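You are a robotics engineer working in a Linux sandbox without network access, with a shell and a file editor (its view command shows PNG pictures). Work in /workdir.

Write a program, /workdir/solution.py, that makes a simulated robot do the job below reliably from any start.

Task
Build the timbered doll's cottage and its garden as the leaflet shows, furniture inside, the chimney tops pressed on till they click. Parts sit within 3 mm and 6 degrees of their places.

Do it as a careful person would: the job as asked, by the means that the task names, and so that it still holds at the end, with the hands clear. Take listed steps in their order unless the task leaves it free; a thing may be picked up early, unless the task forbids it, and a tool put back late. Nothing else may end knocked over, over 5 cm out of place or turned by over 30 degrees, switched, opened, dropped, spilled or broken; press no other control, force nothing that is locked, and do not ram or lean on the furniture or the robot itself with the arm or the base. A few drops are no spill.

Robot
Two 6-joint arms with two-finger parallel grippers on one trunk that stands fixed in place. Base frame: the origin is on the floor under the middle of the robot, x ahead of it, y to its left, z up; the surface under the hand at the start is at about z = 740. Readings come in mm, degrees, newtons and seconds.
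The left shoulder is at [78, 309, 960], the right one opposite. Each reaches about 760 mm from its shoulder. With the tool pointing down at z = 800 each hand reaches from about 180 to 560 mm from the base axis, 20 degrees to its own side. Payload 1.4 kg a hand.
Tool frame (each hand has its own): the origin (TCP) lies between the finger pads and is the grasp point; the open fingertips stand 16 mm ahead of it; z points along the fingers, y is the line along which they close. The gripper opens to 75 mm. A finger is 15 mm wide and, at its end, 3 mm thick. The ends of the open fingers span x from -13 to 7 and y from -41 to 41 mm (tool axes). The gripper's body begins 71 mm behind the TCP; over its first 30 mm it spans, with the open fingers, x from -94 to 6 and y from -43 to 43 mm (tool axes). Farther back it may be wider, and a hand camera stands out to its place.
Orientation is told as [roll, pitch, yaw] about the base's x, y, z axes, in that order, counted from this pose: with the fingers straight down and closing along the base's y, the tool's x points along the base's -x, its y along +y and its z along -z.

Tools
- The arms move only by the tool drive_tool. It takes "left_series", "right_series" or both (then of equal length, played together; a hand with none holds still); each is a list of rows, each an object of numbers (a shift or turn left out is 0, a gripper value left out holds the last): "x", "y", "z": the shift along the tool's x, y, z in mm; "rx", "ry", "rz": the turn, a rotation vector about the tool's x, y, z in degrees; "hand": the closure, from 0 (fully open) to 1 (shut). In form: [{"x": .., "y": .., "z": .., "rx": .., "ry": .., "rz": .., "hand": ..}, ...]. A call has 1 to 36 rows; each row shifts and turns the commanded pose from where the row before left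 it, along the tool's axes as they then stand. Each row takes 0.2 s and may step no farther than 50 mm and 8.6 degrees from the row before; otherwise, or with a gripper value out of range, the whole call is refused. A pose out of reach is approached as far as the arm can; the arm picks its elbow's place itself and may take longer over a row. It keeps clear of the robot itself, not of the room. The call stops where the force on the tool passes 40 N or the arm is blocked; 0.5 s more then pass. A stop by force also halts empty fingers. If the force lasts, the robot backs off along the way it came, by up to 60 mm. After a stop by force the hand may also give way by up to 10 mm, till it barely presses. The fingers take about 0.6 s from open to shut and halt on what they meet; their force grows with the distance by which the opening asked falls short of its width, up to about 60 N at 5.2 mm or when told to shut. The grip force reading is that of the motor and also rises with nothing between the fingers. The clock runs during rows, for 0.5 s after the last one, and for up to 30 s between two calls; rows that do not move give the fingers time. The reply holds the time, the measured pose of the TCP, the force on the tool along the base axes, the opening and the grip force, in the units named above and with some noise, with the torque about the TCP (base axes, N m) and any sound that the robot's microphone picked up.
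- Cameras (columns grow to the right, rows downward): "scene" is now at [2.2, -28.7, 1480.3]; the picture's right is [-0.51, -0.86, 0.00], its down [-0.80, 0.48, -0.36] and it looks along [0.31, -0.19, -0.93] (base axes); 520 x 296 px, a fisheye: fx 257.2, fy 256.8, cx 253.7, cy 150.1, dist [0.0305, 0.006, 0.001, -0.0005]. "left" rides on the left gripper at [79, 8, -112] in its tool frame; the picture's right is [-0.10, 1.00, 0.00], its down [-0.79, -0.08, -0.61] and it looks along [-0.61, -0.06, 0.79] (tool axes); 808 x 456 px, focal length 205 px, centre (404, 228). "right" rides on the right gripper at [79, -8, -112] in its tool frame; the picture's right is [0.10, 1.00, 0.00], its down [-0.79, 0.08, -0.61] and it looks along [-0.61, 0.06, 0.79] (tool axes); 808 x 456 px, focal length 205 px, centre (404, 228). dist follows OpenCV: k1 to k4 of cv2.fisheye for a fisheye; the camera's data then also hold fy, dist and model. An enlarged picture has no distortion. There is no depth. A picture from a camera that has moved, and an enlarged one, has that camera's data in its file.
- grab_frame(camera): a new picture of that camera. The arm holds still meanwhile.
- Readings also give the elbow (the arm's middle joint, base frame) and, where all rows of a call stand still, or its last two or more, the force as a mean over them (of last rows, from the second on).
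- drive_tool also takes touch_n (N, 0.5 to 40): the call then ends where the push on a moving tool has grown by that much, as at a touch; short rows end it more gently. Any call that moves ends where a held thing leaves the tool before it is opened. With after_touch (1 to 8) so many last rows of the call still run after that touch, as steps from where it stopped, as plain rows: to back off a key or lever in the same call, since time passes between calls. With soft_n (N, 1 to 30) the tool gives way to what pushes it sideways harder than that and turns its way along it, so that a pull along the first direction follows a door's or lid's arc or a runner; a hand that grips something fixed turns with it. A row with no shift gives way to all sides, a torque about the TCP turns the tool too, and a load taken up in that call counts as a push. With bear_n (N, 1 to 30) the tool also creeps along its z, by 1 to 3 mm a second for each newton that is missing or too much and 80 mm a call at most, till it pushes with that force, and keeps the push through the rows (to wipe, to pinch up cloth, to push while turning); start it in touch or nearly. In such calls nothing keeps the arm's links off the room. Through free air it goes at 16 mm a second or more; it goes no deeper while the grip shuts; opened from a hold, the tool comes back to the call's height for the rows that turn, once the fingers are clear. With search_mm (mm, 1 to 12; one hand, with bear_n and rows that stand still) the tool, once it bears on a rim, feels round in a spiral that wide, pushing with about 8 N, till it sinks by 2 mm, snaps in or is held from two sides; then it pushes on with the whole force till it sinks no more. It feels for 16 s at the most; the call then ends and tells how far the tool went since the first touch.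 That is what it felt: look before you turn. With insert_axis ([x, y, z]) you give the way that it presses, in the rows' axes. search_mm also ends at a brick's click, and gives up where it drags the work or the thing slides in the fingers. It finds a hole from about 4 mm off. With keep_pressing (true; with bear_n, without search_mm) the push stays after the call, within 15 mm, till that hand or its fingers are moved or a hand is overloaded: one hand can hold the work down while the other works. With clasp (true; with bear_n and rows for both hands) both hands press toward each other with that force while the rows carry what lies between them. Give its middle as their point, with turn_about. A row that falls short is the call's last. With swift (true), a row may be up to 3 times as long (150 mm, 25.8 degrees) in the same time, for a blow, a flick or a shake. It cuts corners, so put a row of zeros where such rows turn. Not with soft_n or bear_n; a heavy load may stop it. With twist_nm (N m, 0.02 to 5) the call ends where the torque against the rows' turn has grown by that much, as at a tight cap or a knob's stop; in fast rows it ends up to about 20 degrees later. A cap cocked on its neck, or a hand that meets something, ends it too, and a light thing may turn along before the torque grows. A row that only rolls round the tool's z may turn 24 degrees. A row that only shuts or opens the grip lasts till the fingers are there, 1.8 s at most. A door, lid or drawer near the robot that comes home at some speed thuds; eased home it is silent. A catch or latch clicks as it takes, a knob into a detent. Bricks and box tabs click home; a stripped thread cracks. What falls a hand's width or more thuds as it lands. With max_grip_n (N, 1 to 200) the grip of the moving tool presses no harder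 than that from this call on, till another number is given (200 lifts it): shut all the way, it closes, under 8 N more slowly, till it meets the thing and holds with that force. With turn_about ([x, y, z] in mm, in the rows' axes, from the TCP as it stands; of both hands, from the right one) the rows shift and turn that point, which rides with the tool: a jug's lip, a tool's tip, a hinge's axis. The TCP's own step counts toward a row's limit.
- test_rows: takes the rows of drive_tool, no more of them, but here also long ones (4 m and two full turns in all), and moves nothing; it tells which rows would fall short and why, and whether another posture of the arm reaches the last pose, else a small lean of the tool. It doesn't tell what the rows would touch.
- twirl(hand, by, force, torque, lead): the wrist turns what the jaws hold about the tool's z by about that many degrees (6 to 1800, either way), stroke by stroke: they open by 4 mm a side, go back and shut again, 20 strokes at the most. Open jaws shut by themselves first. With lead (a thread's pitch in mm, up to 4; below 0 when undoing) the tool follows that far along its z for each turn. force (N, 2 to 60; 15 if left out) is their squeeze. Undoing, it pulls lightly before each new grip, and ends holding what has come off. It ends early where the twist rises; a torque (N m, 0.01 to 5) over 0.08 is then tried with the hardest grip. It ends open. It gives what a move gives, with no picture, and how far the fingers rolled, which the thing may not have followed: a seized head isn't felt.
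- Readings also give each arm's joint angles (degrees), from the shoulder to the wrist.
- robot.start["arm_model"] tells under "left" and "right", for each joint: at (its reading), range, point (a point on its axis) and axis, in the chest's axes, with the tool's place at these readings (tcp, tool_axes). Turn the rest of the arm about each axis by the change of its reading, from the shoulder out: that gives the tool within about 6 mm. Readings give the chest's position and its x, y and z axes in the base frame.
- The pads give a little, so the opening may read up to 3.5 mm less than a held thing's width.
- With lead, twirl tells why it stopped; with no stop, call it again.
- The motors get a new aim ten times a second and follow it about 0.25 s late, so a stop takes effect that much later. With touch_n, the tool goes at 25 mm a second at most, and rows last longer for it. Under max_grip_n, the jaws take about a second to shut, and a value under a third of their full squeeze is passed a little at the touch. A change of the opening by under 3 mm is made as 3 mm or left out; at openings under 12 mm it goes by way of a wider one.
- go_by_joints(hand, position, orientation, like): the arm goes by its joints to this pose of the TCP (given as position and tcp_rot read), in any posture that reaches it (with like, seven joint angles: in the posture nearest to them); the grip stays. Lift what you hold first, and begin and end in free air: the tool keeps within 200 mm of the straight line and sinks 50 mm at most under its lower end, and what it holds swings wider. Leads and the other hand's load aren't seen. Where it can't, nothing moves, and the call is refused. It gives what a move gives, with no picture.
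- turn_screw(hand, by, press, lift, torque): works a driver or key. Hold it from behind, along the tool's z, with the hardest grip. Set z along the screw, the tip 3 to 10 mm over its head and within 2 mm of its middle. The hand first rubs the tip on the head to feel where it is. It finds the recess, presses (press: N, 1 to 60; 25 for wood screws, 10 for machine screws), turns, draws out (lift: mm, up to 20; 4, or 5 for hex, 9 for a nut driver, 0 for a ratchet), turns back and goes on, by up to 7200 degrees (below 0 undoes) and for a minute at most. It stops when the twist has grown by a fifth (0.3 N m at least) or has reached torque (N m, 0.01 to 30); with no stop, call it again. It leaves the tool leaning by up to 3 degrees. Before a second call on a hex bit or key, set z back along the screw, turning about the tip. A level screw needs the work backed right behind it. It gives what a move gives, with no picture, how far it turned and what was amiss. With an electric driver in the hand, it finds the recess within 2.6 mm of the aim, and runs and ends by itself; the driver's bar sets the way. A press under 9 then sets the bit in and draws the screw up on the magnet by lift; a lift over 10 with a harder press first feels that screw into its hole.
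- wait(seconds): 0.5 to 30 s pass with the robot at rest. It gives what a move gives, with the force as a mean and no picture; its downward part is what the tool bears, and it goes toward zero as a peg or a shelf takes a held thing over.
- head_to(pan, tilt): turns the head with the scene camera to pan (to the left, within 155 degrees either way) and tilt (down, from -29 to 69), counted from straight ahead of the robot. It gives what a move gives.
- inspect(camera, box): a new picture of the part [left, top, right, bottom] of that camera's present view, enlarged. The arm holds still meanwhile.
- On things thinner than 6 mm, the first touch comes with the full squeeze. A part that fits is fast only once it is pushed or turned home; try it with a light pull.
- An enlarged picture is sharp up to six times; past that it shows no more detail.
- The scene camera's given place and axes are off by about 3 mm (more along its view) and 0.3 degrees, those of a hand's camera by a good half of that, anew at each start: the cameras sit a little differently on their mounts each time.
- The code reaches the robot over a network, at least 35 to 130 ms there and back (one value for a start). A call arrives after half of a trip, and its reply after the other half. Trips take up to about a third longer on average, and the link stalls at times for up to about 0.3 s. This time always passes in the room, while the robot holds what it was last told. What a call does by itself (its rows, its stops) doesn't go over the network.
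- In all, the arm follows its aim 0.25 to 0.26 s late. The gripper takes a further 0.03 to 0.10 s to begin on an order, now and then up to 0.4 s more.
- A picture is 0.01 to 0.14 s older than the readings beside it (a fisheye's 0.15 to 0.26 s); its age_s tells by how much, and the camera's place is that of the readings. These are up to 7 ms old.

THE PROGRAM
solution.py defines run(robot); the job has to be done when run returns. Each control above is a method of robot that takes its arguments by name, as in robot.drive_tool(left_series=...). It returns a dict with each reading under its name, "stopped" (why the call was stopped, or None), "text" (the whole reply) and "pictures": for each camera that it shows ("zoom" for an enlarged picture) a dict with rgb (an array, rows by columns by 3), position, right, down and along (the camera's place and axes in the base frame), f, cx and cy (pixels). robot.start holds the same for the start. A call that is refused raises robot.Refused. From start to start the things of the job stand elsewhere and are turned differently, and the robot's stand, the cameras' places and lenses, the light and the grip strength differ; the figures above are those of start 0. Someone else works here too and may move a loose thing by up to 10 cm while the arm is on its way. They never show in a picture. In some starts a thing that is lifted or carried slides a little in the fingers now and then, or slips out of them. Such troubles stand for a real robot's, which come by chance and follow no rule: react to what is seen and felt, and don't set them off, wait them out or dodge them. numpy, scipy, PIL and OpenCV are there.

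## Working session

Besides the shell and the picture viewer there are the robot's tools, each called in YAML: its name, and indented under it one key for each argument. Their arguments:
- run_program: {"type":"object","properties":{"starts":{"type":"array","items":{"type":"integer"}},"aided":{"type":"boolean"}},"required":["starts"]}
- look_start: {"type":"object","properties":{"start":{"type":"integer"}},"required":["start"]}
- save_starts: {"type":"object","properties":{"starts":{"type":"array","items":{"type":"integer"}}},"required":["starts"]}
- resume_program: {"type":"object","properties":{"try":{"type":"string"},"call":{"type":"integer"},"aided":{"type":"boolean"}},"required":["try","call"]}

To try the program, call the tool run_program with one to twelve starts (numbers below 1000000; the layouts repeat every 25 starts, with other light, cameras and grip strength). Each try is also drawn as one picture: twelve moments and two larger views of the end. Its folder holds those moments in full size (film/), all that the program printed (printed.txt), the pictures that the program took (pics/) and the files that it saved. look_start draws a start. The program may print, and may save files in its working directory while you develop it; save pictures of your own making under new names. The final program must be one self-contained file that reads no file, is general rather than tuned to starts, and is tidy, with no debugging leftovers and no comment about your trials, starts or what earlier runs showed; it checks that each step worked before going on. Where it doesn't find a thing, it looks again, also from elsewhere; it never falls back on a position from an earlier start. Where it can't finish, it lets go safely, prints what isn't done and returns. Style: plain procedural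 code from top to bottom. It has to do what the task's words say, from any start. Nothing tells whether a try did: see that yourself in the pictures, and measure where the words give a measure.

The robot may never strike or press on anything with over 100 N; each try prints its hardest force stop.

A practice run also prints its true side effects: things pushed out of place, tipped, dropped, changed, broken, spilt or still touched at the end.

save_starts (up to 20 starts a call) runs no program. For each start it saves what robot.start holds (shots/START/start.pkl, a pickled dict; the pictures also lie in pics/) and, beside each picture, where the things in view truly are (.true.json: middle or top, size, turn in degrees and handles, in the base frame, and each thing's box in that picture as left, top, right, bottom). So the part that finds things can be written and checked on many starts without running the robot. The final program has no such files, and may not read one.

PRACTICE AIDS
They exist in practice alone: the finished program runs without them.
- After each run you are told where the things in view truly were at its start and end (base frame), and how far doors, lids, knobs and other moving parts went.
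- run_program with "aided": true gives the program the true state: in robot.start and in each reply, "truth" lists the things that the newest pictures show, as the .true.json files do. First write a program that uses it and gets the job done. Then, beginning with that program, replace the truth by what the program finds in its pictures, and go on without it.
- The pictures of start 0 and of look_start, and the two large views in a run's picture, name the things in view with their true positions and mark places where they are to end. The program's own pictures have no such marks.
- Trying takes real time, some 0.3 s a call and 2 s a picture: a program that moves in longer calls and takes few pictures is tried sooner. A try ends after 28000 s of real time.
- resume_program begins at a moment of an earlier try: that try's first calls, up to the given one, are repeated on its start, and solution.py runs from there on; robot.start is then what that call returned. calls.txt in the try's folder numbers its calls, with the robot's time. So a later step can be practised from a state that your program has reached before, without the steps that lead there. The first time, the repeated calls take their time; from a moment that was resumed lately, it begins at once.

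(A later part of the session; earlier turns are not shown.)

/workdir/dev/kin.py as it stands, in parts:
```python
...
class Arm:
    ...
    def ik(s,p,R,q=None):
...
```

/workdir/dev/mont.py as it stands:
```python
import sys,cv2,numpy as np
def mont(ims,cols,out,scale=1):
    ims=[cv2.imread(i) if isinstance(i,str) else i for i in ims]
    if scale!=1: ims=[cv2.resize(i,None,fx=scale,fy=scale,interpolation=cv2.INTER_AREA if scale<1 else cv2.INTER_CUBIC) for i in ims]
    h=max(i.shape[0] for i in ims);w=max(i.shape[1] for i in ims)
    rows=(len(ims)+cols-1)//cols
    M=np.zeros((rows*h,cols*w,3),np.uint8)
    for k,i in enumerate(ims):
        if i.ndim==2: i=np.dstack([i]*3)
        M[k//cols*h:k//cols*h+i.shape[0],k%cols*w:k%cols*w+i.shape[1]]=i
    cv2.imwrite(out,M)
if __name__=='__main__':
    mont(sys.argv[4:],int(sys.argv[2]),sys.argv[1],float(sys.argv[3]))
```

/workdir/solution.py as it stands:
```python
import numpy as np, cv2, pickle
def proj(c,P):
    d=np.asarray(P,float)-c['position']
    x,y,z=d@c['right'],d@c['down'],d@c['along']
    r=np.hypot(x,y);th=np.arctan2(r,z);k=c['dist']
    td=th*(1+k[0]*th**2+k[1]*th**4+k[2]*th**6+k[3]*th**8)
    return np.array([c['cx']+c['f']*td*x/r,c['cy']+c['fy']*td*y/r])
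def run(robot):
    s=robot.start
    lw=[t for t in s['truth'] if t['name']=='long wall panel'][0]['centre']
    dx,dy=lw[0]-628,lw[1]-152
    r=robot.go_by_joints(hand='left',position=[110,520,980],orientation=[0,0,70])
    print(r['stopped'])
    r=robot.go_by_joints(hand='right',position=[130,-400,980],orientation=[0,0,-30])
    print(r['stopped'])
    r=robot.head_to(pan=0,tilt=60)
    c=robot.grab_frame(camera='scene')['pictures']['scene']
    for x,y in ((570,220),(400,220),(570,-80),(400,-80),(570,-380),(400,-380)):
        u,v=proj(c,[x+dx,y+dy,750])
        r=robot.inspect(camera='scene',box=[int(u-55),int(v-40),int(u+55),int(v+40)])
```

run_program:
  starts: [0,2,8]
  aided: true

```text
start 0: the program ran to its end; ended at 5 s after 10 calls; force stops 0; side effects: none; picture: runs/006_start0/film.png
truly, at the start (base frame, mm): long wall panel middle [628.0, 152.0, 778.0], turned -90.0 degrees; red door panel middle [576.0, 240.0, 778.0], turned -90.0 degrees; side wall panel middle [524.0, 120.0, 778.0], turned -90.0 degrees; window panel middle [524.0, 240.0, 778.0], turned -90.0 degrees; side wall panel middle [576.0, 120.0, 778.0], turned -90.0 degrees; window panel middle [472.0, 102.0, 778.0], turned -90.0 degrees; brick fireplace middle [514.0, 304.0, 772.0], turned -99.0 degrees; stair flight middle [404.0, 326.0, 764.0], turned 161.0 degrees; loft floor middle [392.0, 155.0, 763.0], turned -90.0 degrees; gable panel middle [468.0, -295.0, 774.0], turned -90.0 degrees; gable panel middle [520.0, -295.0, 774.0], turned -90.0 degrees; attic cot middle [331.0, -411.0, 755.0], turned -20.0 degrees; slate roof middle [600.0, -330.0, 788.0], turned -90.0 degrees; chimney stack middle [390.0, -439.0, 764.0], turned 139.0 degrees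; picket fence middle [438.0, -25.0, 763.0], turned -90.0 degrees; picket fence middle [438.0, -135.0, 763.0], turned -90.0 degrees
truly, at the end (base frame, mm): long wall panel middle [628.0, 152.0, 778.0], turned -90.0 degrees; red door panel middle [576.0, 240.0, 778.0], turned -90.0 degrees; side wall panel middle [524.0, 120.0, 778.0], turned -90.0 degrees; window panel middle [524.0, 240.0, 778.0], turned -90.0 degrees; side wall panel middle [576.0, 120.0, 778.0], turned -90.0 degrees; window panel middle [472.0, 102.0, 778.0], turned -90.0 degrees; brick fireplace middle [514.0, 304.0, 772.0], turned -99.0 degrees; stair flight middle [404.0, 326.0, 764.0], turned 161.0 degrees; loft floor middle [392.0, 155.0, 763.0], turned -90.0 degrees; gable panel middle [468.0, -295.0, 774.0], turned -90.0 degrees; gable panel middle [520.0, -295.0, 774.0], turned -90.0 degrees; attic cot middle [331.0, -411.0, 755.0], turned -20.0 degrees; slate roof middle [600.0, -330.0, 788.0], turned -90.0 degrees; chimney stack middle [390.0, -439.0, 764.0], turned 139.0 degrees; picket fence middle [438.0, -25.0, 763.0], turned -90.0 degrees; picket fence middle [438.0, -135.0, 763.0], turned -90.0 degrees
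None
None

start 2: the program ran to its end; ended at 5 s after 10 calls; force stops 0; side effects: none; picture: runs/006_start2/film.png
truly, at the start (base frame, mm): long wall panel middle [628.0, 152.0, 778.0], turned -90.0 degrees; red door panel middle [576.0, 240.0, 778.0], turned -90.0 degrees; side wall panel middle [524.0, 120.0, 778.0], turned -90.0 degrees; window panel middle [524.0, 240.0, 778.0], turned -90.0 degrees; side wall panel middle [576.0, 120.0, 778.0], turned -90.0 degrees; window panel middle [472.0, 102.0, 778.0], turned -90.0 degrees; brick fireplace middle [654.0, 246.0, 772.0], turned -174.0 degrees; stair flight middle [471.0, 243.0, 773.0], turned -121.0 degrees; loft floor middle [392.0, 155.0, 763.0], turned -90.0 degrees; gable panel middle [468.0, -295.0, 774.0], turned -90.0 degrees; gable panel middle [520.0, -295.0, 774.0], turned -90.0 degrees; attic cot middle [374.0, -236.0, 757.0], turned 163.0 degrees; slate roof middle [439.0, -442.0, 783.0], turned -10.0 degrees; chimney stack middle [349.0, -282.0, 764.0], turned -93.0 degrees; picket fence middle [438.0, -25.0, 763.0], turned -90.0 degrees; picket fence middle [438.0, -135.0, 763.0], turned -90.0 degrees
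truly, at the end (base frame, mm): long wall panel middle [628.0, 152.0, 778.0], turned -90.0 degrees; red door panel middle [576.0, 240.0, 778.0], turned -90.0 degrees; side wall panel middle [524.0, 120.0, 778.0], turned -90.0 degrees; window panel middle [524.0, 240.0, 778.0], turned -90.0 degrees; side wall panel middle [576.0, 120.0, 778.0], turned -90.0 degrees; window panel middle [472.0, 102.0, 778.0], turned -90.0 degrees; brick fireplace middle [654.0, 246.0, 772.0], turned -174.0 degrees; stair flight middle [471.0, 243.0, 773.0], turned -121.0 degrees; loft floor middle [392.0, 155.0, 763.0], turned -90.0 degrees; gable panel middle [468.0, -295.0, 774.0], turned -90.0 degrees; gable panel middle [520.0, -295.0, 774.0], turned -90.0 degrees; attic cot middle [374.0, -236.0, 757.0], turned 163.0 degrees; slate roof middle [439.0, -442.0, 783.0], turned -10.0 degrees; chimney stack middle [349.0, -282.0, 764.0], turned -93.0 degrees; picket fence middle [438.0, -25.0, 763.0], turned -90.0 degrees; picket fence middle [438.0, -135.0, 763.0], turned -90.0 degrees
None
None

start 8: the program ran to its end; ended at 6 s after 10 calls; force stops 0; side effects: none; picture: runs/006_start8/film.png
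truly, at the start (base frame, mm): long wall panel middle [478.0, 152.0, 778.0], turned -90.0 degrees; red door panel middle [426.0, 240.0, 778.0], turned -90.0 degrees; side wall panel middle [374.0, 120.0, 778.0], turned -90.0 degrees; window panel middle [374.0, 240.0, 778.0], turned -90.0 degrees; side wall panel middle [426.0, 120.0, 778.0], turned -90.0 degrees; window panel middle [322.0, 102.0, 778.0], turned -90.0 degrees; brick fireplace middle [339.0, 179.0, 772.0], turned -87.0 degrees; stair flight middle [309.0, 296.0, 773.0], turned -117.0 degrees; loft floor middle [242.0, 155.0, 763.0], turned -90.0 degrees; gable panel middle [318.0, -295.0, 774.0], turned -90.0 degrees; gable panel middle [370.0, -295.0, 774.0], turned -90.0 degrees; attic cot middle [211.0, -342.0, 757.0], turned 64.0 degrees; slate roof middle [428.0, -428.0, 783.0], turned 179.0 degrees; chimney stack middle [214.0, -498.0, 755.0], turned 102.0 degrees; picket fence middle [288.0, -25.0, 763.0], turned -90.0 degrees; picket fence middle [288.0, -135.0, 763.0], turned -90.0 degrees
truly, at the end (base frame, mm): long wall panel middle [478.0, 152.0, 778.0], turned -90.0 degrees; red door panel middle [426.0, 240.0, 778.0], turned -90.0 degrees; side wall panel middle [374.0, 120.0, 778.0], turned -90.0 degrees; window panel middle [374.0, 240.0, 778.0], turned -90.0 degrees; side wall panel middle [426.0, 120.0, 778.0], turned -90.0 degrees; window panel middle [322.0, 102.0, 778.0], turned -90.0 degrees; brick fireplace middle [339.0, 179.0, 772.0], turned -87.0 degrees; stair flight middle [309.0, 296.0, 773.0], turned -117.0 degrees; loft floor middle [242.0, 155.0, 763.0], turned -90.0 degrees; gable panel middle [318.0, -295.0, 774.0], turned -90.0 degrees; gable panel middle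 [370.0, -295.0, 774.0], turned -90.0 degrees; attic cot middle [211.0, -342.0, 757.0], turned 64.0 degrees; slate roof middle [428.0, -428.0, 783.0], turned 179.0 degrees; chimney stack middle [214.0, -498.0, 755.0], turned 102.0 degrees; picket fence middle [288.0, -25.0, 763.0], turned -90.0 degrees; picket fence middle [288.0, -135.0, 763.0], turned -90.0 degrees
None
None
```

```bash
ls /workdir/runs
```

```text
002_start1
003_start1
004_start1
005_start1
006_start0
006_start2
006_start8
```

```bash
cd /workdir; for s in 0 2 8; do python3 dev/mont.py v/s$s.png 3 1 runs/006_start$s/pics/*_zoom.png; done; ls runs/006_start0/pics
```

```text
000_left.json
000_left.png
000_right.json
000_right.png
000_scene.json
000_scene.png
004_scene.json
004_scene.png
005_zoom.json
005_zoom.png
006_zoom.json
006_zoom.png
007_zoom.json
007_zoom.png
008_zoom.json
008_zoom.png
009_zoom.json
009_zoom.png
010_zoom.json
010_zoom.png
```

View /workdir/v/s8.png

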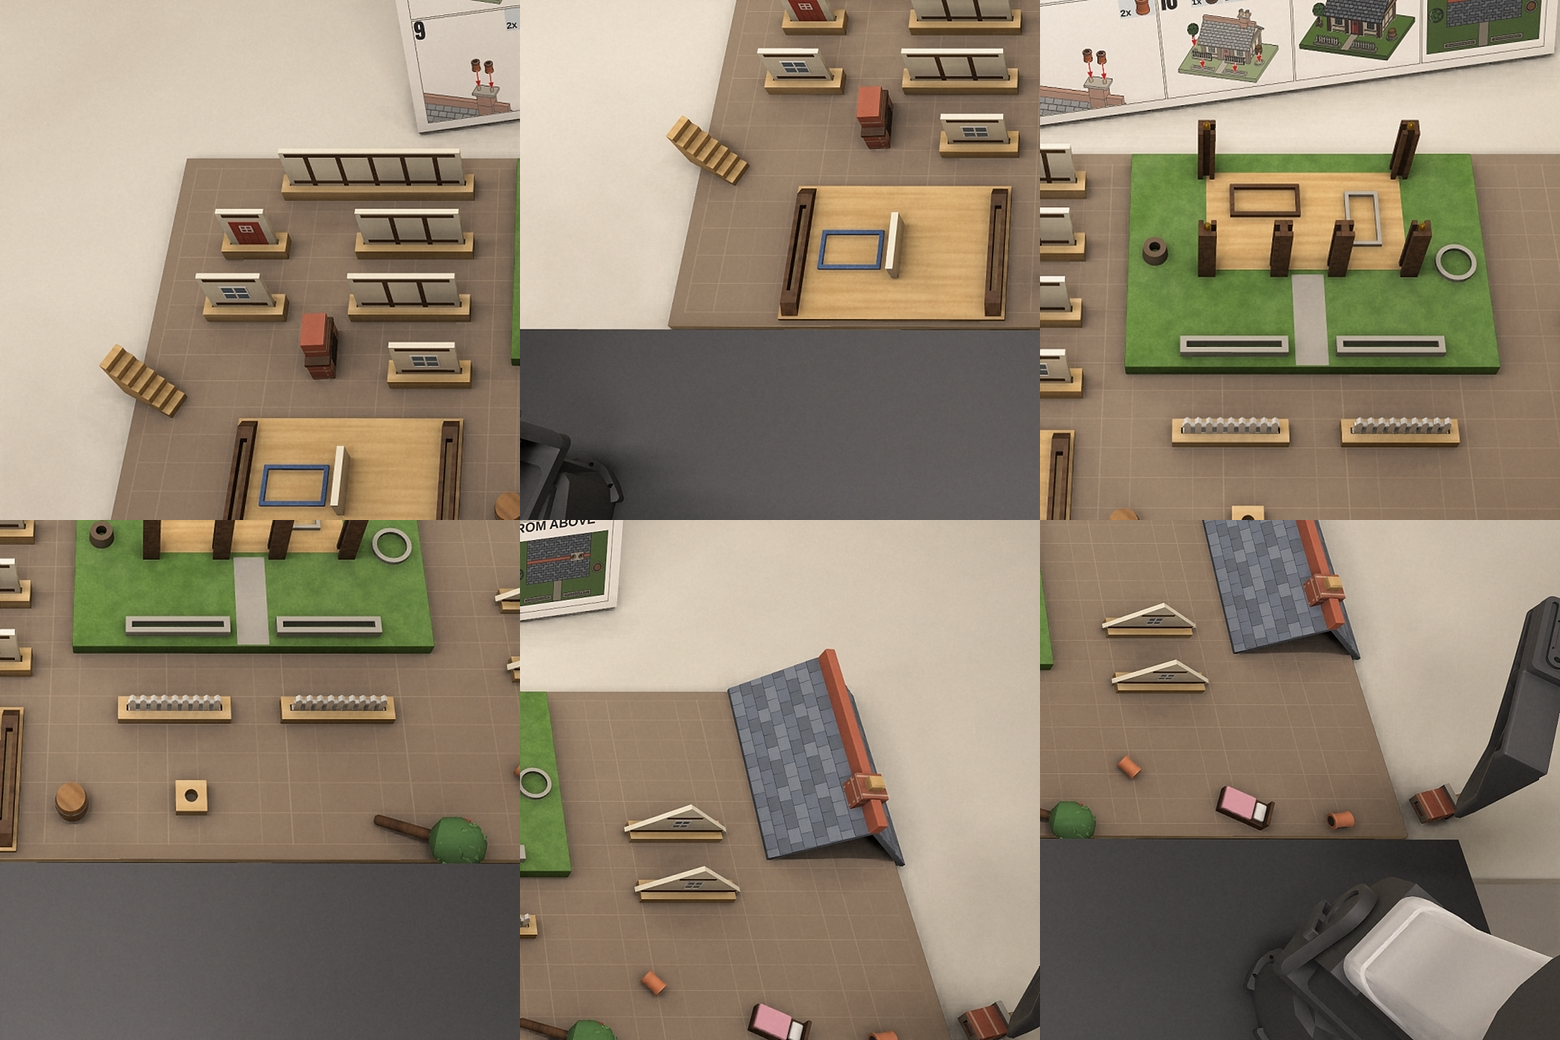

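```bash
cd /workdir; cat > dev/mini.py <<'E'
import numpy as np, pickle, os, sys
from scipy.spatial.transform import Rotation as Rot
R0=np.diag([-1.,1.,-1.])
def rpy2R(rpy): return Rot.from_euler('xyz',rpy,degrees=True).as_matrix()@R0
def R2rpy(R): return Rot.from_matrix(R@R0).as_euler('xyz',degrees=True)
CMD={};LAST={};LOG=[]
def init(robot):
    s=robot.start;LAST.update(s)
    for h in('left','right'): CMD[h]=(np.array(s[h+'_position']),rpy2R(s[h+'_tcp_rot']))
def rows_to(h,p,R,step=45,ang=8,hand=None):
    p0,Ra=CMD[h];p=np.array(p,float)
    rv=Rot.from_matrix(Ra.T@R).as_rotvec()
    n=max(1,int(np.ceil(max(np.linalg.norm(p-p0)/step,np.degrees(np.linalg.norm(rv))/ang))))
    rows=[]
    for i in range(n):
        Ri=Ra@Rot.from_rotvec(rv*i/n).as_matrix()
        d=Ri.T@(p-p0)/n;w=np.degrees(rv)/n
        r=dict(x=d[0],y=d[1],z=d[2],rx=w[0],ry=w[1],rz=w[2]);r={k:float(v) for k,v in r.items()}
        if hand is not None:r['hand']=hand
        rows.append(r)
    CMD[h]=(p,R);return rows
def move(robot,h,p,R,step=45,ang=8,hand=None,still=0,**kw):
    rows=rows_to(h,p,R,step,ang,hand)+[{'x':0.}]*still
    r=robot.drive_tool(**{h+'_series':rows},**kw);LAST.update(r)
    LOG.append(('move',h,CMD[h],{k:v for k,v in r.items() if k!='pictures'}))
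    return r
def err(h,r):
    p,R=CMD[h]
    return (np.array(r[h+'_position'])-p).round(2),np.degrees(Rot.from_matrix(rpy2R(r[h+'_tcp_rot'])@R.T).as_rotvec()).round(2)
E
cat dev/mini.py > solution.py; cat >> solution.py <<'E'
def run(robot):
    init(robot)
    print(os.getcwd(),os.path.exists('/workdir/dev/mini.py'),os.cpu_count())
    h='right'
    r=move(robot,h,[330,-150,900],rpy2R([0,0,0]))
    print(r['text']);print(list(r['pictures']))
    print(err(h,r),r['right_force'])
    for i in range(3):
        r=robot.wait(seconds=0.5);print('wait',err(h,r),r['right_force'])
    print(robot.test_rows(right_series=[{'x':-400.}])['text'])
    print(robot.test_rows(right_series=[{'x':-1.}])['text'])
    for ax in range(3):
        for sg in [1]*7+[-1]*9:
            p,R=CMD[h];p=p.copy();p[ax]+=sg*1.0
            r=move(robot,h,p,R)
            print(ax,sg,r['right_position'],*err(h,r),r['right_force'])
    pickle.dump(LOG,open('log.pkl','wb'))
E
```

```text
(no output)
```

run_program:
  starts: [5]

```text
start 5: the program ran to its end; ended at 44 s after 54 calls; force stops 0; side effects: none; picture: runs/007_start5/film.png
truly, at the start (base frame, mm): long wall panel middle [478.0, 152.0, 778.0], turned -90.0 degrees; red door panel middle [426.0, 240.0, 778.0], turned -90.0 degrees; side wall panel middle [374.0, 120.0, 778.0], turned -90.0 degrees; window panel middle [374.0, 240.0, 778.0], turned -90.0 degrees; side wall panel middle [426.0, 120.0, 778.0], turned -90.0 degrees; window panel middle [322.0, 102.0, 778.0], turned -90.0 degrees; brick fireplace middle [425.0, 192.0, 772.0], turned -99.0 degrees; stair flight middle [463.0, 276.0, 773.0], turned -37.0 degrees; loft floor middle [233.0, 110.0, 763.0], turned 76.0 degrees; gable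 panel middle [318.0, -295.0, 774.0], turned -90.0 degrees; gable panel middle [370.0, -295.0, 774.0], turned -90.0 degrees; attic cot middle [387.0, -447.0, 757.0], turned 106.0 degrees; slate roof middle [450.0, -330.0, 788.0], turned -90.0 degrees; chimney stack middle [271.0, -416.0, 764.0], turned -54.0 degrees; picket fence middle [288.0, -25.0, 763.0], turned -90.0 degrees; picket fence middle [288.0, -135.0, 763.0], turned -90.0 degrees
truly, at the end (base frame, mm): long wall panel middle [478.0, 152.0, 778.0], turned -90.0 degrees; red door panel middle [426.0, 240.0, 778.0], turned -90.0 degrees; side wall panel middle [374.0, 120.0, 778.0], turned -90.0 degrees; window panel middle [374.0, 240.0, 778.0], turned -90.0 degrees; side wall panel middle [426.0, 120.0, 778.0], turned -90.0 degrees; window panel middle [322.0, 102.0, 778.0], turned -90.0 degrees; brick fireplace middle [425.0, 192.0, 772.0], turned -99.0 degrees; stair flight middle [463.0, 276.0, 773.0], turned -37.0 degrees; loft floor middle [233.0, 110.0, 763.0], turned 76.0 degrees; gable panel middle [318.0, -295.0, 774.0], turned -90.0 degrees; gable panel middle [370.0, -295.0, 774.0], turned -90.0 degrees; attic cot middle [387.0, -447.0, 757.0], turned 106.0 degrees; slate roof middle [450.0, -330.0, 788.0], turned -90.0 degrees; chimney stack middle [271.0, -416.0, 764.0], turned -54.0 degrees; picket fence middle [288.0, -25.0, 763.0], turned -90.0 degrees; picket fence middle [288.0, -135.0, 763.0], turned -90.0 degrees
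150.0, 898.3] [-0.6 -1.  -1.7] [-0.1  0.9  0. ] [2.9, 0.9, -0.2]
1 1 [327.2, -149.6, 898.3] [-0.8 -1.6 -1.7] [-0.1  0.9  0. ] [2.2, -0.3, -0.4]
1 1 [326.8, -148.7, 898.1] [-1.2 -1.7 -1.9] [-0.1  0.9  0. ] [0.9, -0.1, -0.5]
1 1 [326.8, -148.7, 898.1] [-1.2 -2.7 -1.9] [-0.1  0.9  0. ] [1.0, -0.6, -0.6]
1 1 [326.2, -147.3, 898.0] [-1.8 -2.3 -2. ] [-0.1  0.9  0.1] [0.5, 0.7, -1.1]
1 1 [325.9, -146.5, 898.3] [-2.1 -2.5 -1.7] [-0.1  0.9  0. ] [-0.2, -1.1, -0.2]
1 1 [325.2, -145.4, 898.4] [-2.8 -2.4 -1.6] [-0.1  0.9  0.1] [-0.1, -1.1, -0.2]
1 -1 [325.4, -145.7, 898.4] [-2.6 -1.7 -1.6] [-0.1  0.9  0. ] [-0.6, 0.6, -0.1]
1 -1 [325.4, -145.5, 898.5] [-2.6 -0.5 -1.5] [-0.1  0.9  0. ] [-0.7, 0.3, -1.2]
1 -1 [325.8, -146.1, 898.1] [-2.2 -0.1 -1.9] [-0.1  0.9  0. ] [0.5, 0.1, 0.1]
1 -1 [326.0, -146.6, 898.4] [-2.   0.4 -1.6] [-0.1  0.9 -0.1] [0.9, 0.8, -0.4]
1 -1 [326.0, -146.6, 898.4] [-2.   1.4 -1.6] [-0.1  0.9 -0.1] [0.6, 1.1, 0.0]
1 -1 [326.5, -146.9, 898.1] [-1.5  2.1 -1.9] [-0.1  0.8 -0.1] [0.3, 1.6, 0.3]
1 -1 [327.0, -147.6, 898.2] [-1.   2.4 -1.8] [-0.1  0.8 -0.1] [1.5, 1.2, 0.3]
1 -1 [327.2, -148.3, 898.3] [-0.8  2.7 -1.7] [-0.1  0.8 -0.1] [2.9, 2.1, -0.4]
1 -1 [326.7, -149.6, 898.0] [-1.3  2.4 -2. ] [-0.1  0.7 -0.1] [2.7, 3.2, 1.2]
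2 1 [326.2, -149.8, 898.0] [-1.8  2.2 -3. ] [-0.1  0.8 -0.1] [2.5, 1.2, -0.1]
2 1 [326.2, -149.9, 898.5] [-1.8  2.1 -3.5] [-0.1  0.8 -0.1] [2.3, 1.2, -0.9]
2 1 [326.2, -149.9, 898.5] [-1.8  2.1 -4.5] [-0.1  0.8 -0.1] [0.6, 1.9, -0.7]
2 1 [326.3, -150.4, 898.5] [-1.7  1.6 -5.5] [-0.1  0.9 -0.1] [0.1, 0.4, -1.8]
2 1 [325.9, -151.1, 899.0] [-2.1  0.9 -6. ] [-0.2  1.  -0.1] [-2.1, 0.7, -1.6]
2 1 [325.5, -151.4, 899.9] [-2.5  0.6 -6.1] [-0.2  1.  -0.1] [-0.9, 0.0, -1.8]
2 1 [326.2, -150.9, 901.8] [-1.8  1.1 -5.2] [-0.2  0.9 -0.1] [-1.0, 0.5, -1.4]
2 -1 [326.4, -150.7, 902.1] [-1.6  1.3 -3.9] [-0.1  0.8 -0.1] [1.2, -0.1, -1.5]
2 -1 [326.7, -150.6, 901.8] [-1.3  1.4 -3.2] [-0.1  0.8 -0.1] [0.4, 0.6, -0.8]
2 -1 [327.0, -150.4, 901.6] [-1.   1.6 -2.4] [-0.1  0.7 -0.1] [1.2, 1.3, 0.2]
2 -1 [327.2, -150.4, 901.5] [-0.8  1.6 -1.5] [-0.1  0.7 -0.1] [1.6, 1.1, -0.2]
2 -1 [326.9, -150.7, 900.5] [-1.1  1.3 -1.5] [ 0.   0.7 -0.1] [2.2, 2.1, 1.4]
2 -1 [327.4, -150.4, 900.2] [-0.6  1.6 -0.8] [ 0.   0.6 -0.1] [1.6, 1.0, 1.3]
2 -1 [326.9, -149.7, 899.6] [-1.1  2.3 -0.4] [0.  0.6 0. ] [1.1, 0.1, 2.1]
2 -1 [326.9, -150.7, 898.5] [-1.1  1.3 -0.5] [ 0.   0.6 -0.1] [1.7, 1.9, 1.7]
2 -1 [326.9, -150.5, 898.4] [-1.1  1.5  0.4] [ 0.   0.6 -0.1] [2.3, 0.8, 1.1]
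```

```bash
cd /workdir; ls runs/007*; cat runs/007*/printed.txt
```

```text
calls.txt
film
film.png
log.pkl
pics
printed.txt
solution.py
/workdir/runs/007_start5 True 2
clock: 1.4
left_position: [269.1, 55.9, 970.0]
left_tcp_rot: [0.0, -0.7, -0.2]
left_force: [-0.7, -0.1, -0.8]
left_moment: [0.02, 0.02, -0.02]
left_gripper_width: 74.9
left_grasp_force: 0.0
left_joint angles: [44.2, 17.0, 0.0, 87.2, 75.3, 90.5, 44.0]
left_elbow: [130.2, 232.0, 1213.0]
right_position: [330.7, -151.8, 904.5]
right_tcp_rot: [0.5, -0.2, -0.1]
right_force: [0.3, 0.1, 2.0]
right_moment: [0.0, 0.04, 0.04]
right_gripper_width: 74.9
right_grasp_force: 0.1
right_joint angles: [25.0, 18.3, 0.0, 100.5, 60.8, 89.7, 25.1]
right_elbow: [153.1, -256.1, 1211.0]
right joints allow a turn about the tool's z of: [90.0, -150.0]
chest position: [0.2, -0.1, 960.2]
chest axes: [[1.0, 0.0, 0.0], [0.0, 1.0, 0.0], [0.0, 0.0, 1.0]]
head pan, tilt: [-8.3, 68.8]
[]
(array([ 0.7, -1.8,  4.5]), array([ 0.5, -0.2, -0.1])) [0.3, 0.1, 2.0]
wait (array([ 0.5, -1.7,  4.5]), array([ 0.5, -0.2,  0. ])) [0.5, -1.4, 1.1]
wait (array([ 0.5, -1.7,  4.4]), array([ 0.5, -0.1,  0. ])) [0.7, -1.1, 0.8]
wait (array([ 0.4, -1.7,  4.4]), array([ 0.5, -0.1,  0. ])) [-0.5, -0.3, 1.4]
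right hand would fall short: row 1 (row 1: joint 4 at its end (1 is at the shoulder); short by 239.0 mm and 0.0 degrees; no clear posture reaches the last pose from here)
every row is in reach
0 1 [330.5, -151.8, 903.0] [-0.5 -1.8  3. ] [0.3 0.  0. ] [-0.7, -0.9, 0.5]
0 1 [330.4, -151.7, 903.1] [-1.6 -1.7  3.1] [ 0.3  0.1 -0. ] [-1.1, -0.4, -1.0]
0 1 [330.2, -152.2, 902.0] [-2.8 -2.2  2. ] [ 0.2  0.3 -0. ] [-1.9, -1.5, 0.2]
0 1 [330.3, -151.9, 901.3] [-3.7 -1.9  1.3] [ 0.1  0.4 -0. ] [-2.4, -1.6, 0.2]
0 1 [332.2, -151.3, 901.4] [-2.8 -1.3  1.4] [ 0.2  0.3 -0. ] [-4.7, -2.4, -0.9]
0 1 [333.2, -150.9, 901.4] [-2.8 -0.9  1.4] [ 0.2  0.2 -0. ] [-3.0, -2.2, -0.5]
0 1 [334.6, -151.5, 901.1] [-2.4 -1.5  1.1] [ 0.2  0.2 -0.2] [-5.1, -1.2, -1.0]
0 -1 [334.4, -150.5, 901.1] [-1.6 -0.5  1.1] [ 0.2  0.2 -0. ] [-2.5, -1.3, 0.6]
0 -1 [334.5, -150.5, 901.2] [-0.5 -0.5  1.2] [ 0.2  0.1 -0. ] [-0.6, -0.3, 0.3]
0 -1 [334.4, -150.2, 901.3] [ 0.4 -0.2  1.3] [ 0.2  0.1 -0. ] [0.4, 0.4, 0.7]
0 -1 [334.3, -150.0, 901.3] [1.3 0.  1.3] [ 0.3  0.1 -0. ] [0.3, 0.3, 0.1]
0 -1 [333.3, -150.0, 900.4] [1.3 0.  0.4] [ 0.2  0.2 -0. ] [2.3, 1.1, 0.9]
0 -1 [331.6, -150.6, 899.7] [ 0.6 -0.6 -0.3] [ 0.1  0.5 -0. ] [2.8, 0.6, 0.6]
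0 -1 [330.6, -150.3, 899.4] [ 0.6 -0.3 -0.6] [0.  0.7 0. ] [3.1, 0.4, -0.2]
0 -1 [329.7, -150.7, 898.6] [ 0.7 -0.7 -1.4] [-0.1  0.8  0. ] [2.1, 0.3, -0.2]
0 -1 [328.1, -151.0, 898.2] [ 0.1 -1.  -1.8] [-0.1  0.9  0. ] [3.9, 1.4, 1.2]
1 1 [327.4, -150.0, 898.3] [-0.6 -1.  -1.7] [-0.1  0.9  0. ] [2.9, 0.9, -0.2]
1 1 [327.2, -149.6, 898.3] [-0.8 -1.6 -1.7] [-0.1  0.9  0. ] [2.2, -0.3, -0.4]
1 1 [326.8, -148.7, 898.1] [-1.2 -1.7 -1.9] [-0.1  0.9  0. ] [0.9, -0.1, -0.5]
1 1 [326.8, -148.7, 898.1] [-1.2 -2.7 -1.9] [-0.1  0.9  0. ] [1.0, -0.6, -0.6]
1 1 [326.2, -147.3, 898.0] [-1.8 -2.3 -2. ] [-0.1  0.9  0.1] [0.5, 0.7, -1.1]
1 1 [325.9, -146.5, 898.3] [-2.1 -2.5 -1.7] [-0.1  0.9  0. ] [-0.2, -1.1, -0.2]
1 1 [325.2, -145.4, 898.4] [-2.8 -2.4 -1.6] [-0.1  0.9  0.1] [-0.1, -1.1, -0.2]
1 -1 [325.4, -145.7, 898.4] [-2.6 -1.7 -1.6] [-0.1  0.9  0. ] [-0.6, 0.6, -0.1]
1 -1 [325.4, -145.5, 898.5] [-2.6 -0.5 -1.5] [-0.1  0.9  0. ] [-0.7, 0.3, -1.2]
1 -1 [325.8, -146.1, 898.1] [-2.2 -0.1 -1.9] [-0.1  0.9  0. ] [0.5, 0.1, 0.1]
1 -1 [326.0, -146.6, 898.4] [-2.   0.4 -1.6] [-0.1  0.9 -0.1] [0.9, 0.8, -0.4]
1 -1 [326.0, -146.6, 898.4] [-2.   1.4 -1.6] [-0.1  0.9 -0.1] [0.6, 1.1, 0.0]
1 -1 [326.5, -146.9, 898.1] [-1.5  2.1 -1.9] [-0.1  0.8 -0.1] [0.3, 1.6, 0.3]
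1 -1 [327.0, -147.6, 898.2] [-1.   2.4 -1.8] [-0.1  0.8 -0.1] [1.5, 1.2, 0.3]
1 -1 [327.2, -148.3, 898.3] [-0.8  2.7 -1.7] [-0.1  0.8 -0.1] [2.9, 2.1, -0.4]
1 -1 [326.7, -149.6, 898.0] [-1.3  2.4 -2. ] [-0.1  0.7 -0.1] [2.7, 3.2, 1.2]
2 1 [326.2, -149.8, 898.0] [-1.8  2.2 -3. ] [-0.1  0.8 -0.1] [2.5, 1.2, -0.1]
2 1 [326.2, -149.9, 898.5] [-1.8  2.1 -3.5] [-0.1  0.8 -0.1] [2.3, 1.2, -0.9]
2 1 [326.2, -149.9, 898.5] [-1.8  2.1 -4.5] [-0.1  0.8 -0.1] [0.6, 1.9, -0.7]
2 1 [326.3, -150.4, 898.5] [-1.7  1.6 -5.5] [-0.1  0.9 -0.1] [0.1, 0.4, -1.8]
2 1 [325.9, -151.1, 899.0] [-2.1  0.9 -6. ] [-0.2  1.  -0.1] [-2.1, 0.7, -1.6]
2 1 [325.5, -151.4, 899.9] [-2.5  0.6 -6.1] [-0.2  1.  -0.1] [-0.9, 0.0, -1.8]
2 1 [326.2, -150.9, 901.8] [-1.8  1.1 -5.2] [-0.2  0.9 -0.1] [-1.0, 0.5, -1.4]
2 -1 [326.4, -150.7, 902.1] [-1.6  1.3 -3.9] [-0.1  0.8 -0.1] [1.2, -0.1, -1.5]
2 -1 [326.7, -150.6, 901.8] [-1.3  1.4 -3.2] [-0.1  0.8 -0.1] [0.4, 0.6, -0.8]
2 -1 [327.0, -150.4, 901.6] [-1.   1.6 -2.4] [-0.1  0.7 -0.1] [1.2, 1.3, 0.2]
2 -1 [327.2, -150.4, 901.5] [-0.8  1.6 -1.5] [-0.1  0.7 -0.1] [1.6, 1.1, -0.2]
2 -1 [326.9, -150.7, 900.5] [-1.1  1.3 -1.5] [ 0.   0.7 -0.1] [2.2, 2.1, 1.4]
2 -1 [327.4, -150.4, 900.2] [-0.6  1.6 -0.8] [ 0.   0.6 -0.1] [1.6, 1.0, 1.3]
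2 -1 [326.9, -149.7, 899.6] [-1.1  2.3 -0.4] [0.  0.6 0. ] [1.1, 0.1, 2.1]
2 -1 [326.9, -150.7, 898.5] [-1.1  1.3 -0.5] [ 0.   0.6 -0.1] [1.7, 1.9, 1.7]
2 -1 [326.9, -150.5, 898.4] [-1.1  1.5  0.4] [ 0.   0.6 -0.1] [2.3, 0.8, 1.1]
```

```bash
cd /workdir; cat >> dev/mini.py <<'E'
sys.path.insert(0,'/workdir/dev')
from kin import Arm
PICS=[]
def proj(c,P):
    d=np.asarray(P,float)-c['position']
    x,y,z=d@c['right'],d@c['down'],d@c['along']
    if c.get('model')!='fisheye': return np.array([c['cx']+c['f']*x/z,c['cy']+c['f']*y/z])
    r=np.hypot(x,y);th=np.arctan2(r,z);k=c['dist']
    td=th*(1+k[0]*th**2+k[1]*th**4+k[2]*th**6+k[3]*th**8)
    return np.array([c['cx']+c['f']*td*x/r,c['cy']+c['fy']*td*y/r])
def grab(robot,cam,tag,box=None):
    r=robot.grab_frame(camera=cam) if box is None else robot.inspect(camera=cam,box=[int(b) for b in box])
    p=r['pictures'][cam if box is None else 'zoom']
    PICS.append(dict(tag=tag,cam=cam,pic=p,read={k:v for k,v in r.items() if k!='pictures'},cmd=dict(CMD)))
    return p
def view_pose(h,target,dist,rpy):
    R=rpy2R(rpy);cam=np.array([79,8 if h=='left' else -8,-112.])
    d=np.array([-np.sin(.25),0,np.cos(.25)])
    return np.array(target)-R@(cam+dist*d),R
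E
cat dev/mini.py > solution.py; cat >> solution.py <<'E'
def run(robot):
    init(robot)
    arms={h:Arm(robot.start['arm_model'][h]) for h in CMD}
    move(robot,'left',[200,420,980],rpy2R([0,0,30]))
    move(robot,'right',[180,-400,980],rpy2R([0,0,-30]))
    robot.head_to(pan=0,tilt=60)
    c=grab(robot,'scene','s')
    for x,y in ((430,160),(260,130),(430,-80),(260,-80),(430,-330),(300,-380)):
        u,v=proj(c,[x,y,760]);grab(robot,'scene','sz',[u-43,v-43,u+43,v+43])
    for h in('right','left'):
        sg=1 if h=='right' else -1
        n=0
        for yaw,pitch,roll,dist in [(0,0,0,240),(0,-25,0,240),(0,-50,0,260),(30,-10,0,240),(60,0,0,240),(90,0,0,240),(120,0,0,240),(90,-30,0,240),(90,0,-25,240),(-40,0,0,240),(-70,-20,0,240),(0,-15,25,240),(30,-30,20,300),(0,-15,0,300),(0,-15,0,220)]:
            p,R=view_pose(h,[420,-80,770],dist,[roll*sg,pitch,yaw*sg])
            q,e=arms[h].ik(p,R)
            if e>1 or p[2]<860: print('skip',h,yaw,pitch,roll,e,p);continue
            r=move(robot,h,p,R,still=2)
            if r['stopped']: print(r['stopped']);return
            c=grab(robot,h,'house')
            u,v=proj(c,[420,-80,770])
            grab(robot,h,'housez',[max(u-130,0),max(v-100,0),u+130,v+100])
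        if h=='right': move(robot,'right',[180,-400,980],rpy2R([0,0,-30]))
    pickle.dump(PICS,open('pics.pkl','wb'))
E
```

```text
(no output)
```

run_program:
  starts: [5]

```text
start 5: the program ran to its end; ended at 64 s after 74 calls; force stops 0; side effects: none; picture: runs/008_start5/film.png
truly, at the start (base frame, mm): long wall panel middle [478.0, 152.0, 778.0], turned -90.0 degrees; red door panel middle [426.0, 240.0, 778.0], turned -90.0 degrees; side wall panel middle [374.0, 120.0, 778.0], turned -90.0 degrees; window panel middle [374.0, 240.0, 778.0], turned -90.0 degrees; side wall panel middle [426.0, 120.0, 778.0], turned -90.0 degrees; window panel middle [322.0, 102.0, 778.0], turned -90.0 degrees; brick fireplace middle [425.0, 192.0, 772.0], turned -99.0 degrees; stair flight middle [463.0, 276.0, 773.0], turned -37.0 degrees; loft floor middle [233.0, 110.0, 763.0], turned 76.0 degrees; gable panel middle [318.0, -295.0, 774.0], turned -90.0 degrees; gable panel middle [370.0, -295.0, 774.0], turned -90.0 degrees; attic cot middle [387.0, -447.0, 757.0], turned 106.0 degrees; slate roof middle [450.0, -330.0, 788.0], turned -90.0 degrees; chimney stack middle [271.0, -416.0, 764.0], turned -54.0 degrees; picket fence middle [288.0, -25.0, 763.0], turned -90.0 degrees; picket fence middle [288.0, -135.0, 763.0], turned -90.0 degrees
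truly, at the end (base frame, mm): long wall panel middle [478.0, 152.0, 778.0], turned -90.0 degrees; red door panel middle [426.0, 240.0, 778.0], turned -90.0 degrees; side wall panel middle [374.0, 120.0, 778.0], turned -90.0 degrees; window panel middle [374.0, 240.0, 778.0], turned -90.0 degrees; side wall panel middle [426.0, 120.0, 778.0], turned -90.0 degrees; window panel middle [322.0, 102.0, 778.0], turned -90.0 degrees; brick fireplace middle [425.0, 192.0, 772.0], turned -99.0 degrees; stair flight middle [463.0, 276.0, 773.0], turned -37.0 degrees; loft floor middle [233.0, 110.0, 763.0], turned 76.0 degrees; gable panel middle [318.0, -295.0, 774.0], turned -90.0 degrees; gable panel middle [370.0, -295.0, 774.0], turned -90.0 degrees; attic cot middle [387.0, -447.0, 757.0], turned 106.0 degrees; slate roof middle [450.0, -330.0, 788.0], turned -90.0 degrees; chimney stack middle [271.0, -416.0, 764.0], turned -54.0 degrees; picket fence middle [288.0, -25.0, 763.0], turned -90.0 degrees; picket fence middle [288.0, -135.0, 763.0], turned -90.0 degrees
skip left 0 0 0 45.65397050346777 [439.62304978 -88.         890.53898121]
skip left 30 -10 0 17.60212450333822 [414.60877967 -86.1249818  892.11523007]
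skip left 60 0 0 52.55912679187648 [ 422.88332166 -100.99405961  890.53898121]
skip left 90 0 0 40.23490913775628 [412.         -99.62304978 890.53898121]
skip left 120 0 0 32.223333007082054 [403.26027188 -92.99405961 890.53898121]
skip left -40 0 0 23.955522357797253 [440.17442912 -73.51490228 890.53898121]
skip left -70 -20 0 86.80919039396343 [ 419.72388536 -104.14905394  889.98106946]
skip left 0 -15 0 30.12209870293728 [378.37181486 -88.         943.82241453]
skip left 0 -15 0 1.7319424872946125 [417.55156379 -88.         874.07324053]
```

```bash
cd /workdir; ls runs/008*/pics/*.png | xargs -n1 basename | tr '\n' ' '; python3 dev/mont.py v/a.png 6 0.33 $(ls runs/008*/pics/*zoom.png | tail -n +7)
```

```text
000_left.png 000_right.png 000_scene.png 005_scene.png 006_zoom.png 007_zoom.png 008_zoom.png 009_zoom.png 010_zoom.png 011_zoom.png 013_right.png 014_zoom.png 017_right.png 018_zoom.png 020_right.png 021_zoom.png 023_right.png 024_zoom.png 027_right.png 028_zoom.png 030_right.png 031_zoom.png 033_right.png 034_zoom.png 037_right.png 038_zoom.png 040_right.png 041_zoom.png 044_right.png 045_zoom.png 047_right.png 048_zoom.png 051_right.png 052_zoom.png 054_right.png 055_zoom.png 057_right.png 058_zoom.png 061_right.png 062_zoom.png 066_left.png 067_zoom.png 069_left.png 070_zoom.png 073_left.png 074_zoom.png 076_left.png 077_zoom.png 080_left.png 081_zoom.png 083_left.png 084_zoom.png 
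```

View /workdir/v/a.png

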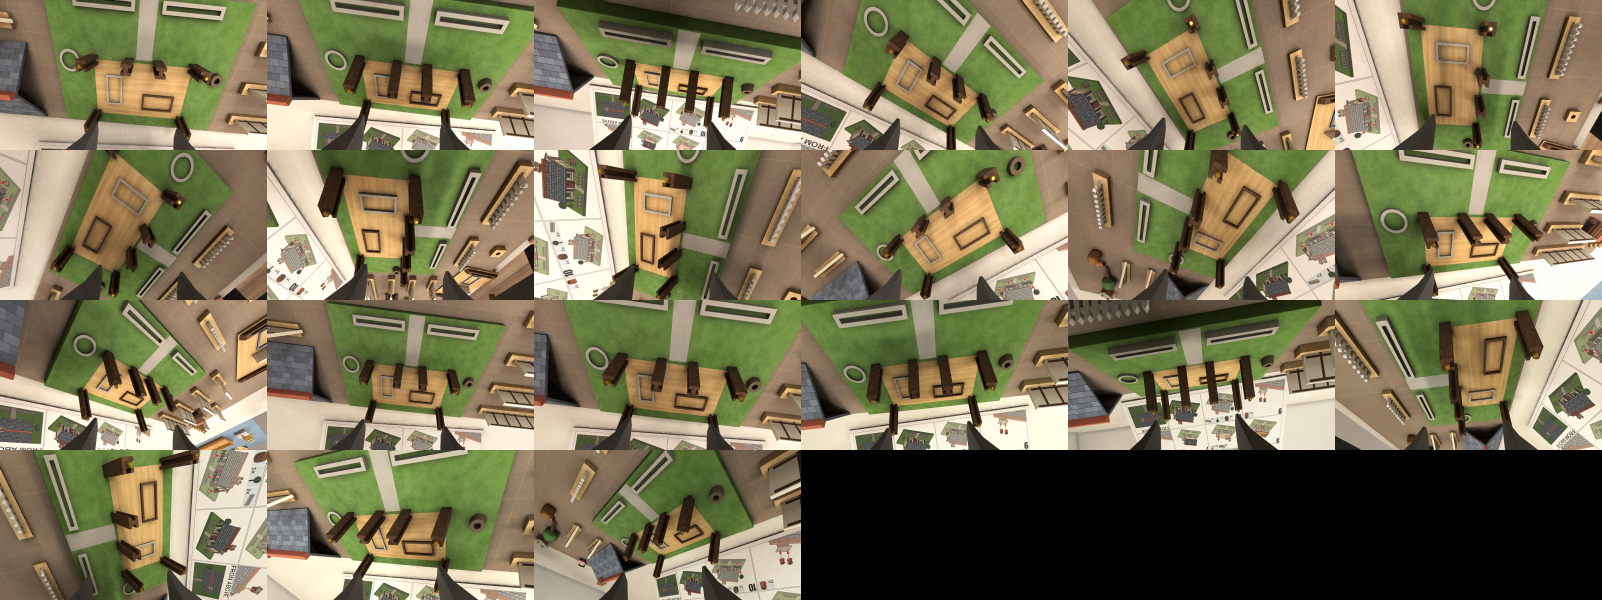

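```bash
cd /workdir; python3 - <<'E'
import cv2,numpy as np
a=cv2.imread('runs/008_start5/pics/031_zoom.png');b=cv2.imread('runs/008_start5/pics/008_zoom.png')
g=lambda i:(255*(i/255.)**.6).astype(np.uint8)
print(a.shape)
a=cv2.resize(g(a)[:,150:650],None,fx=2,fy=2,interpolation=cv2.INTER_CUBIC)
cv2.imwrite('v/a.png',a)
cv2.imwrite('v/b.png',cv2.resize(g(b),None,fx=2,fy=2,interpolation=cv2.INTER_CUBIC)[150:900])
E
```

```text
(456, 808, 3)
```

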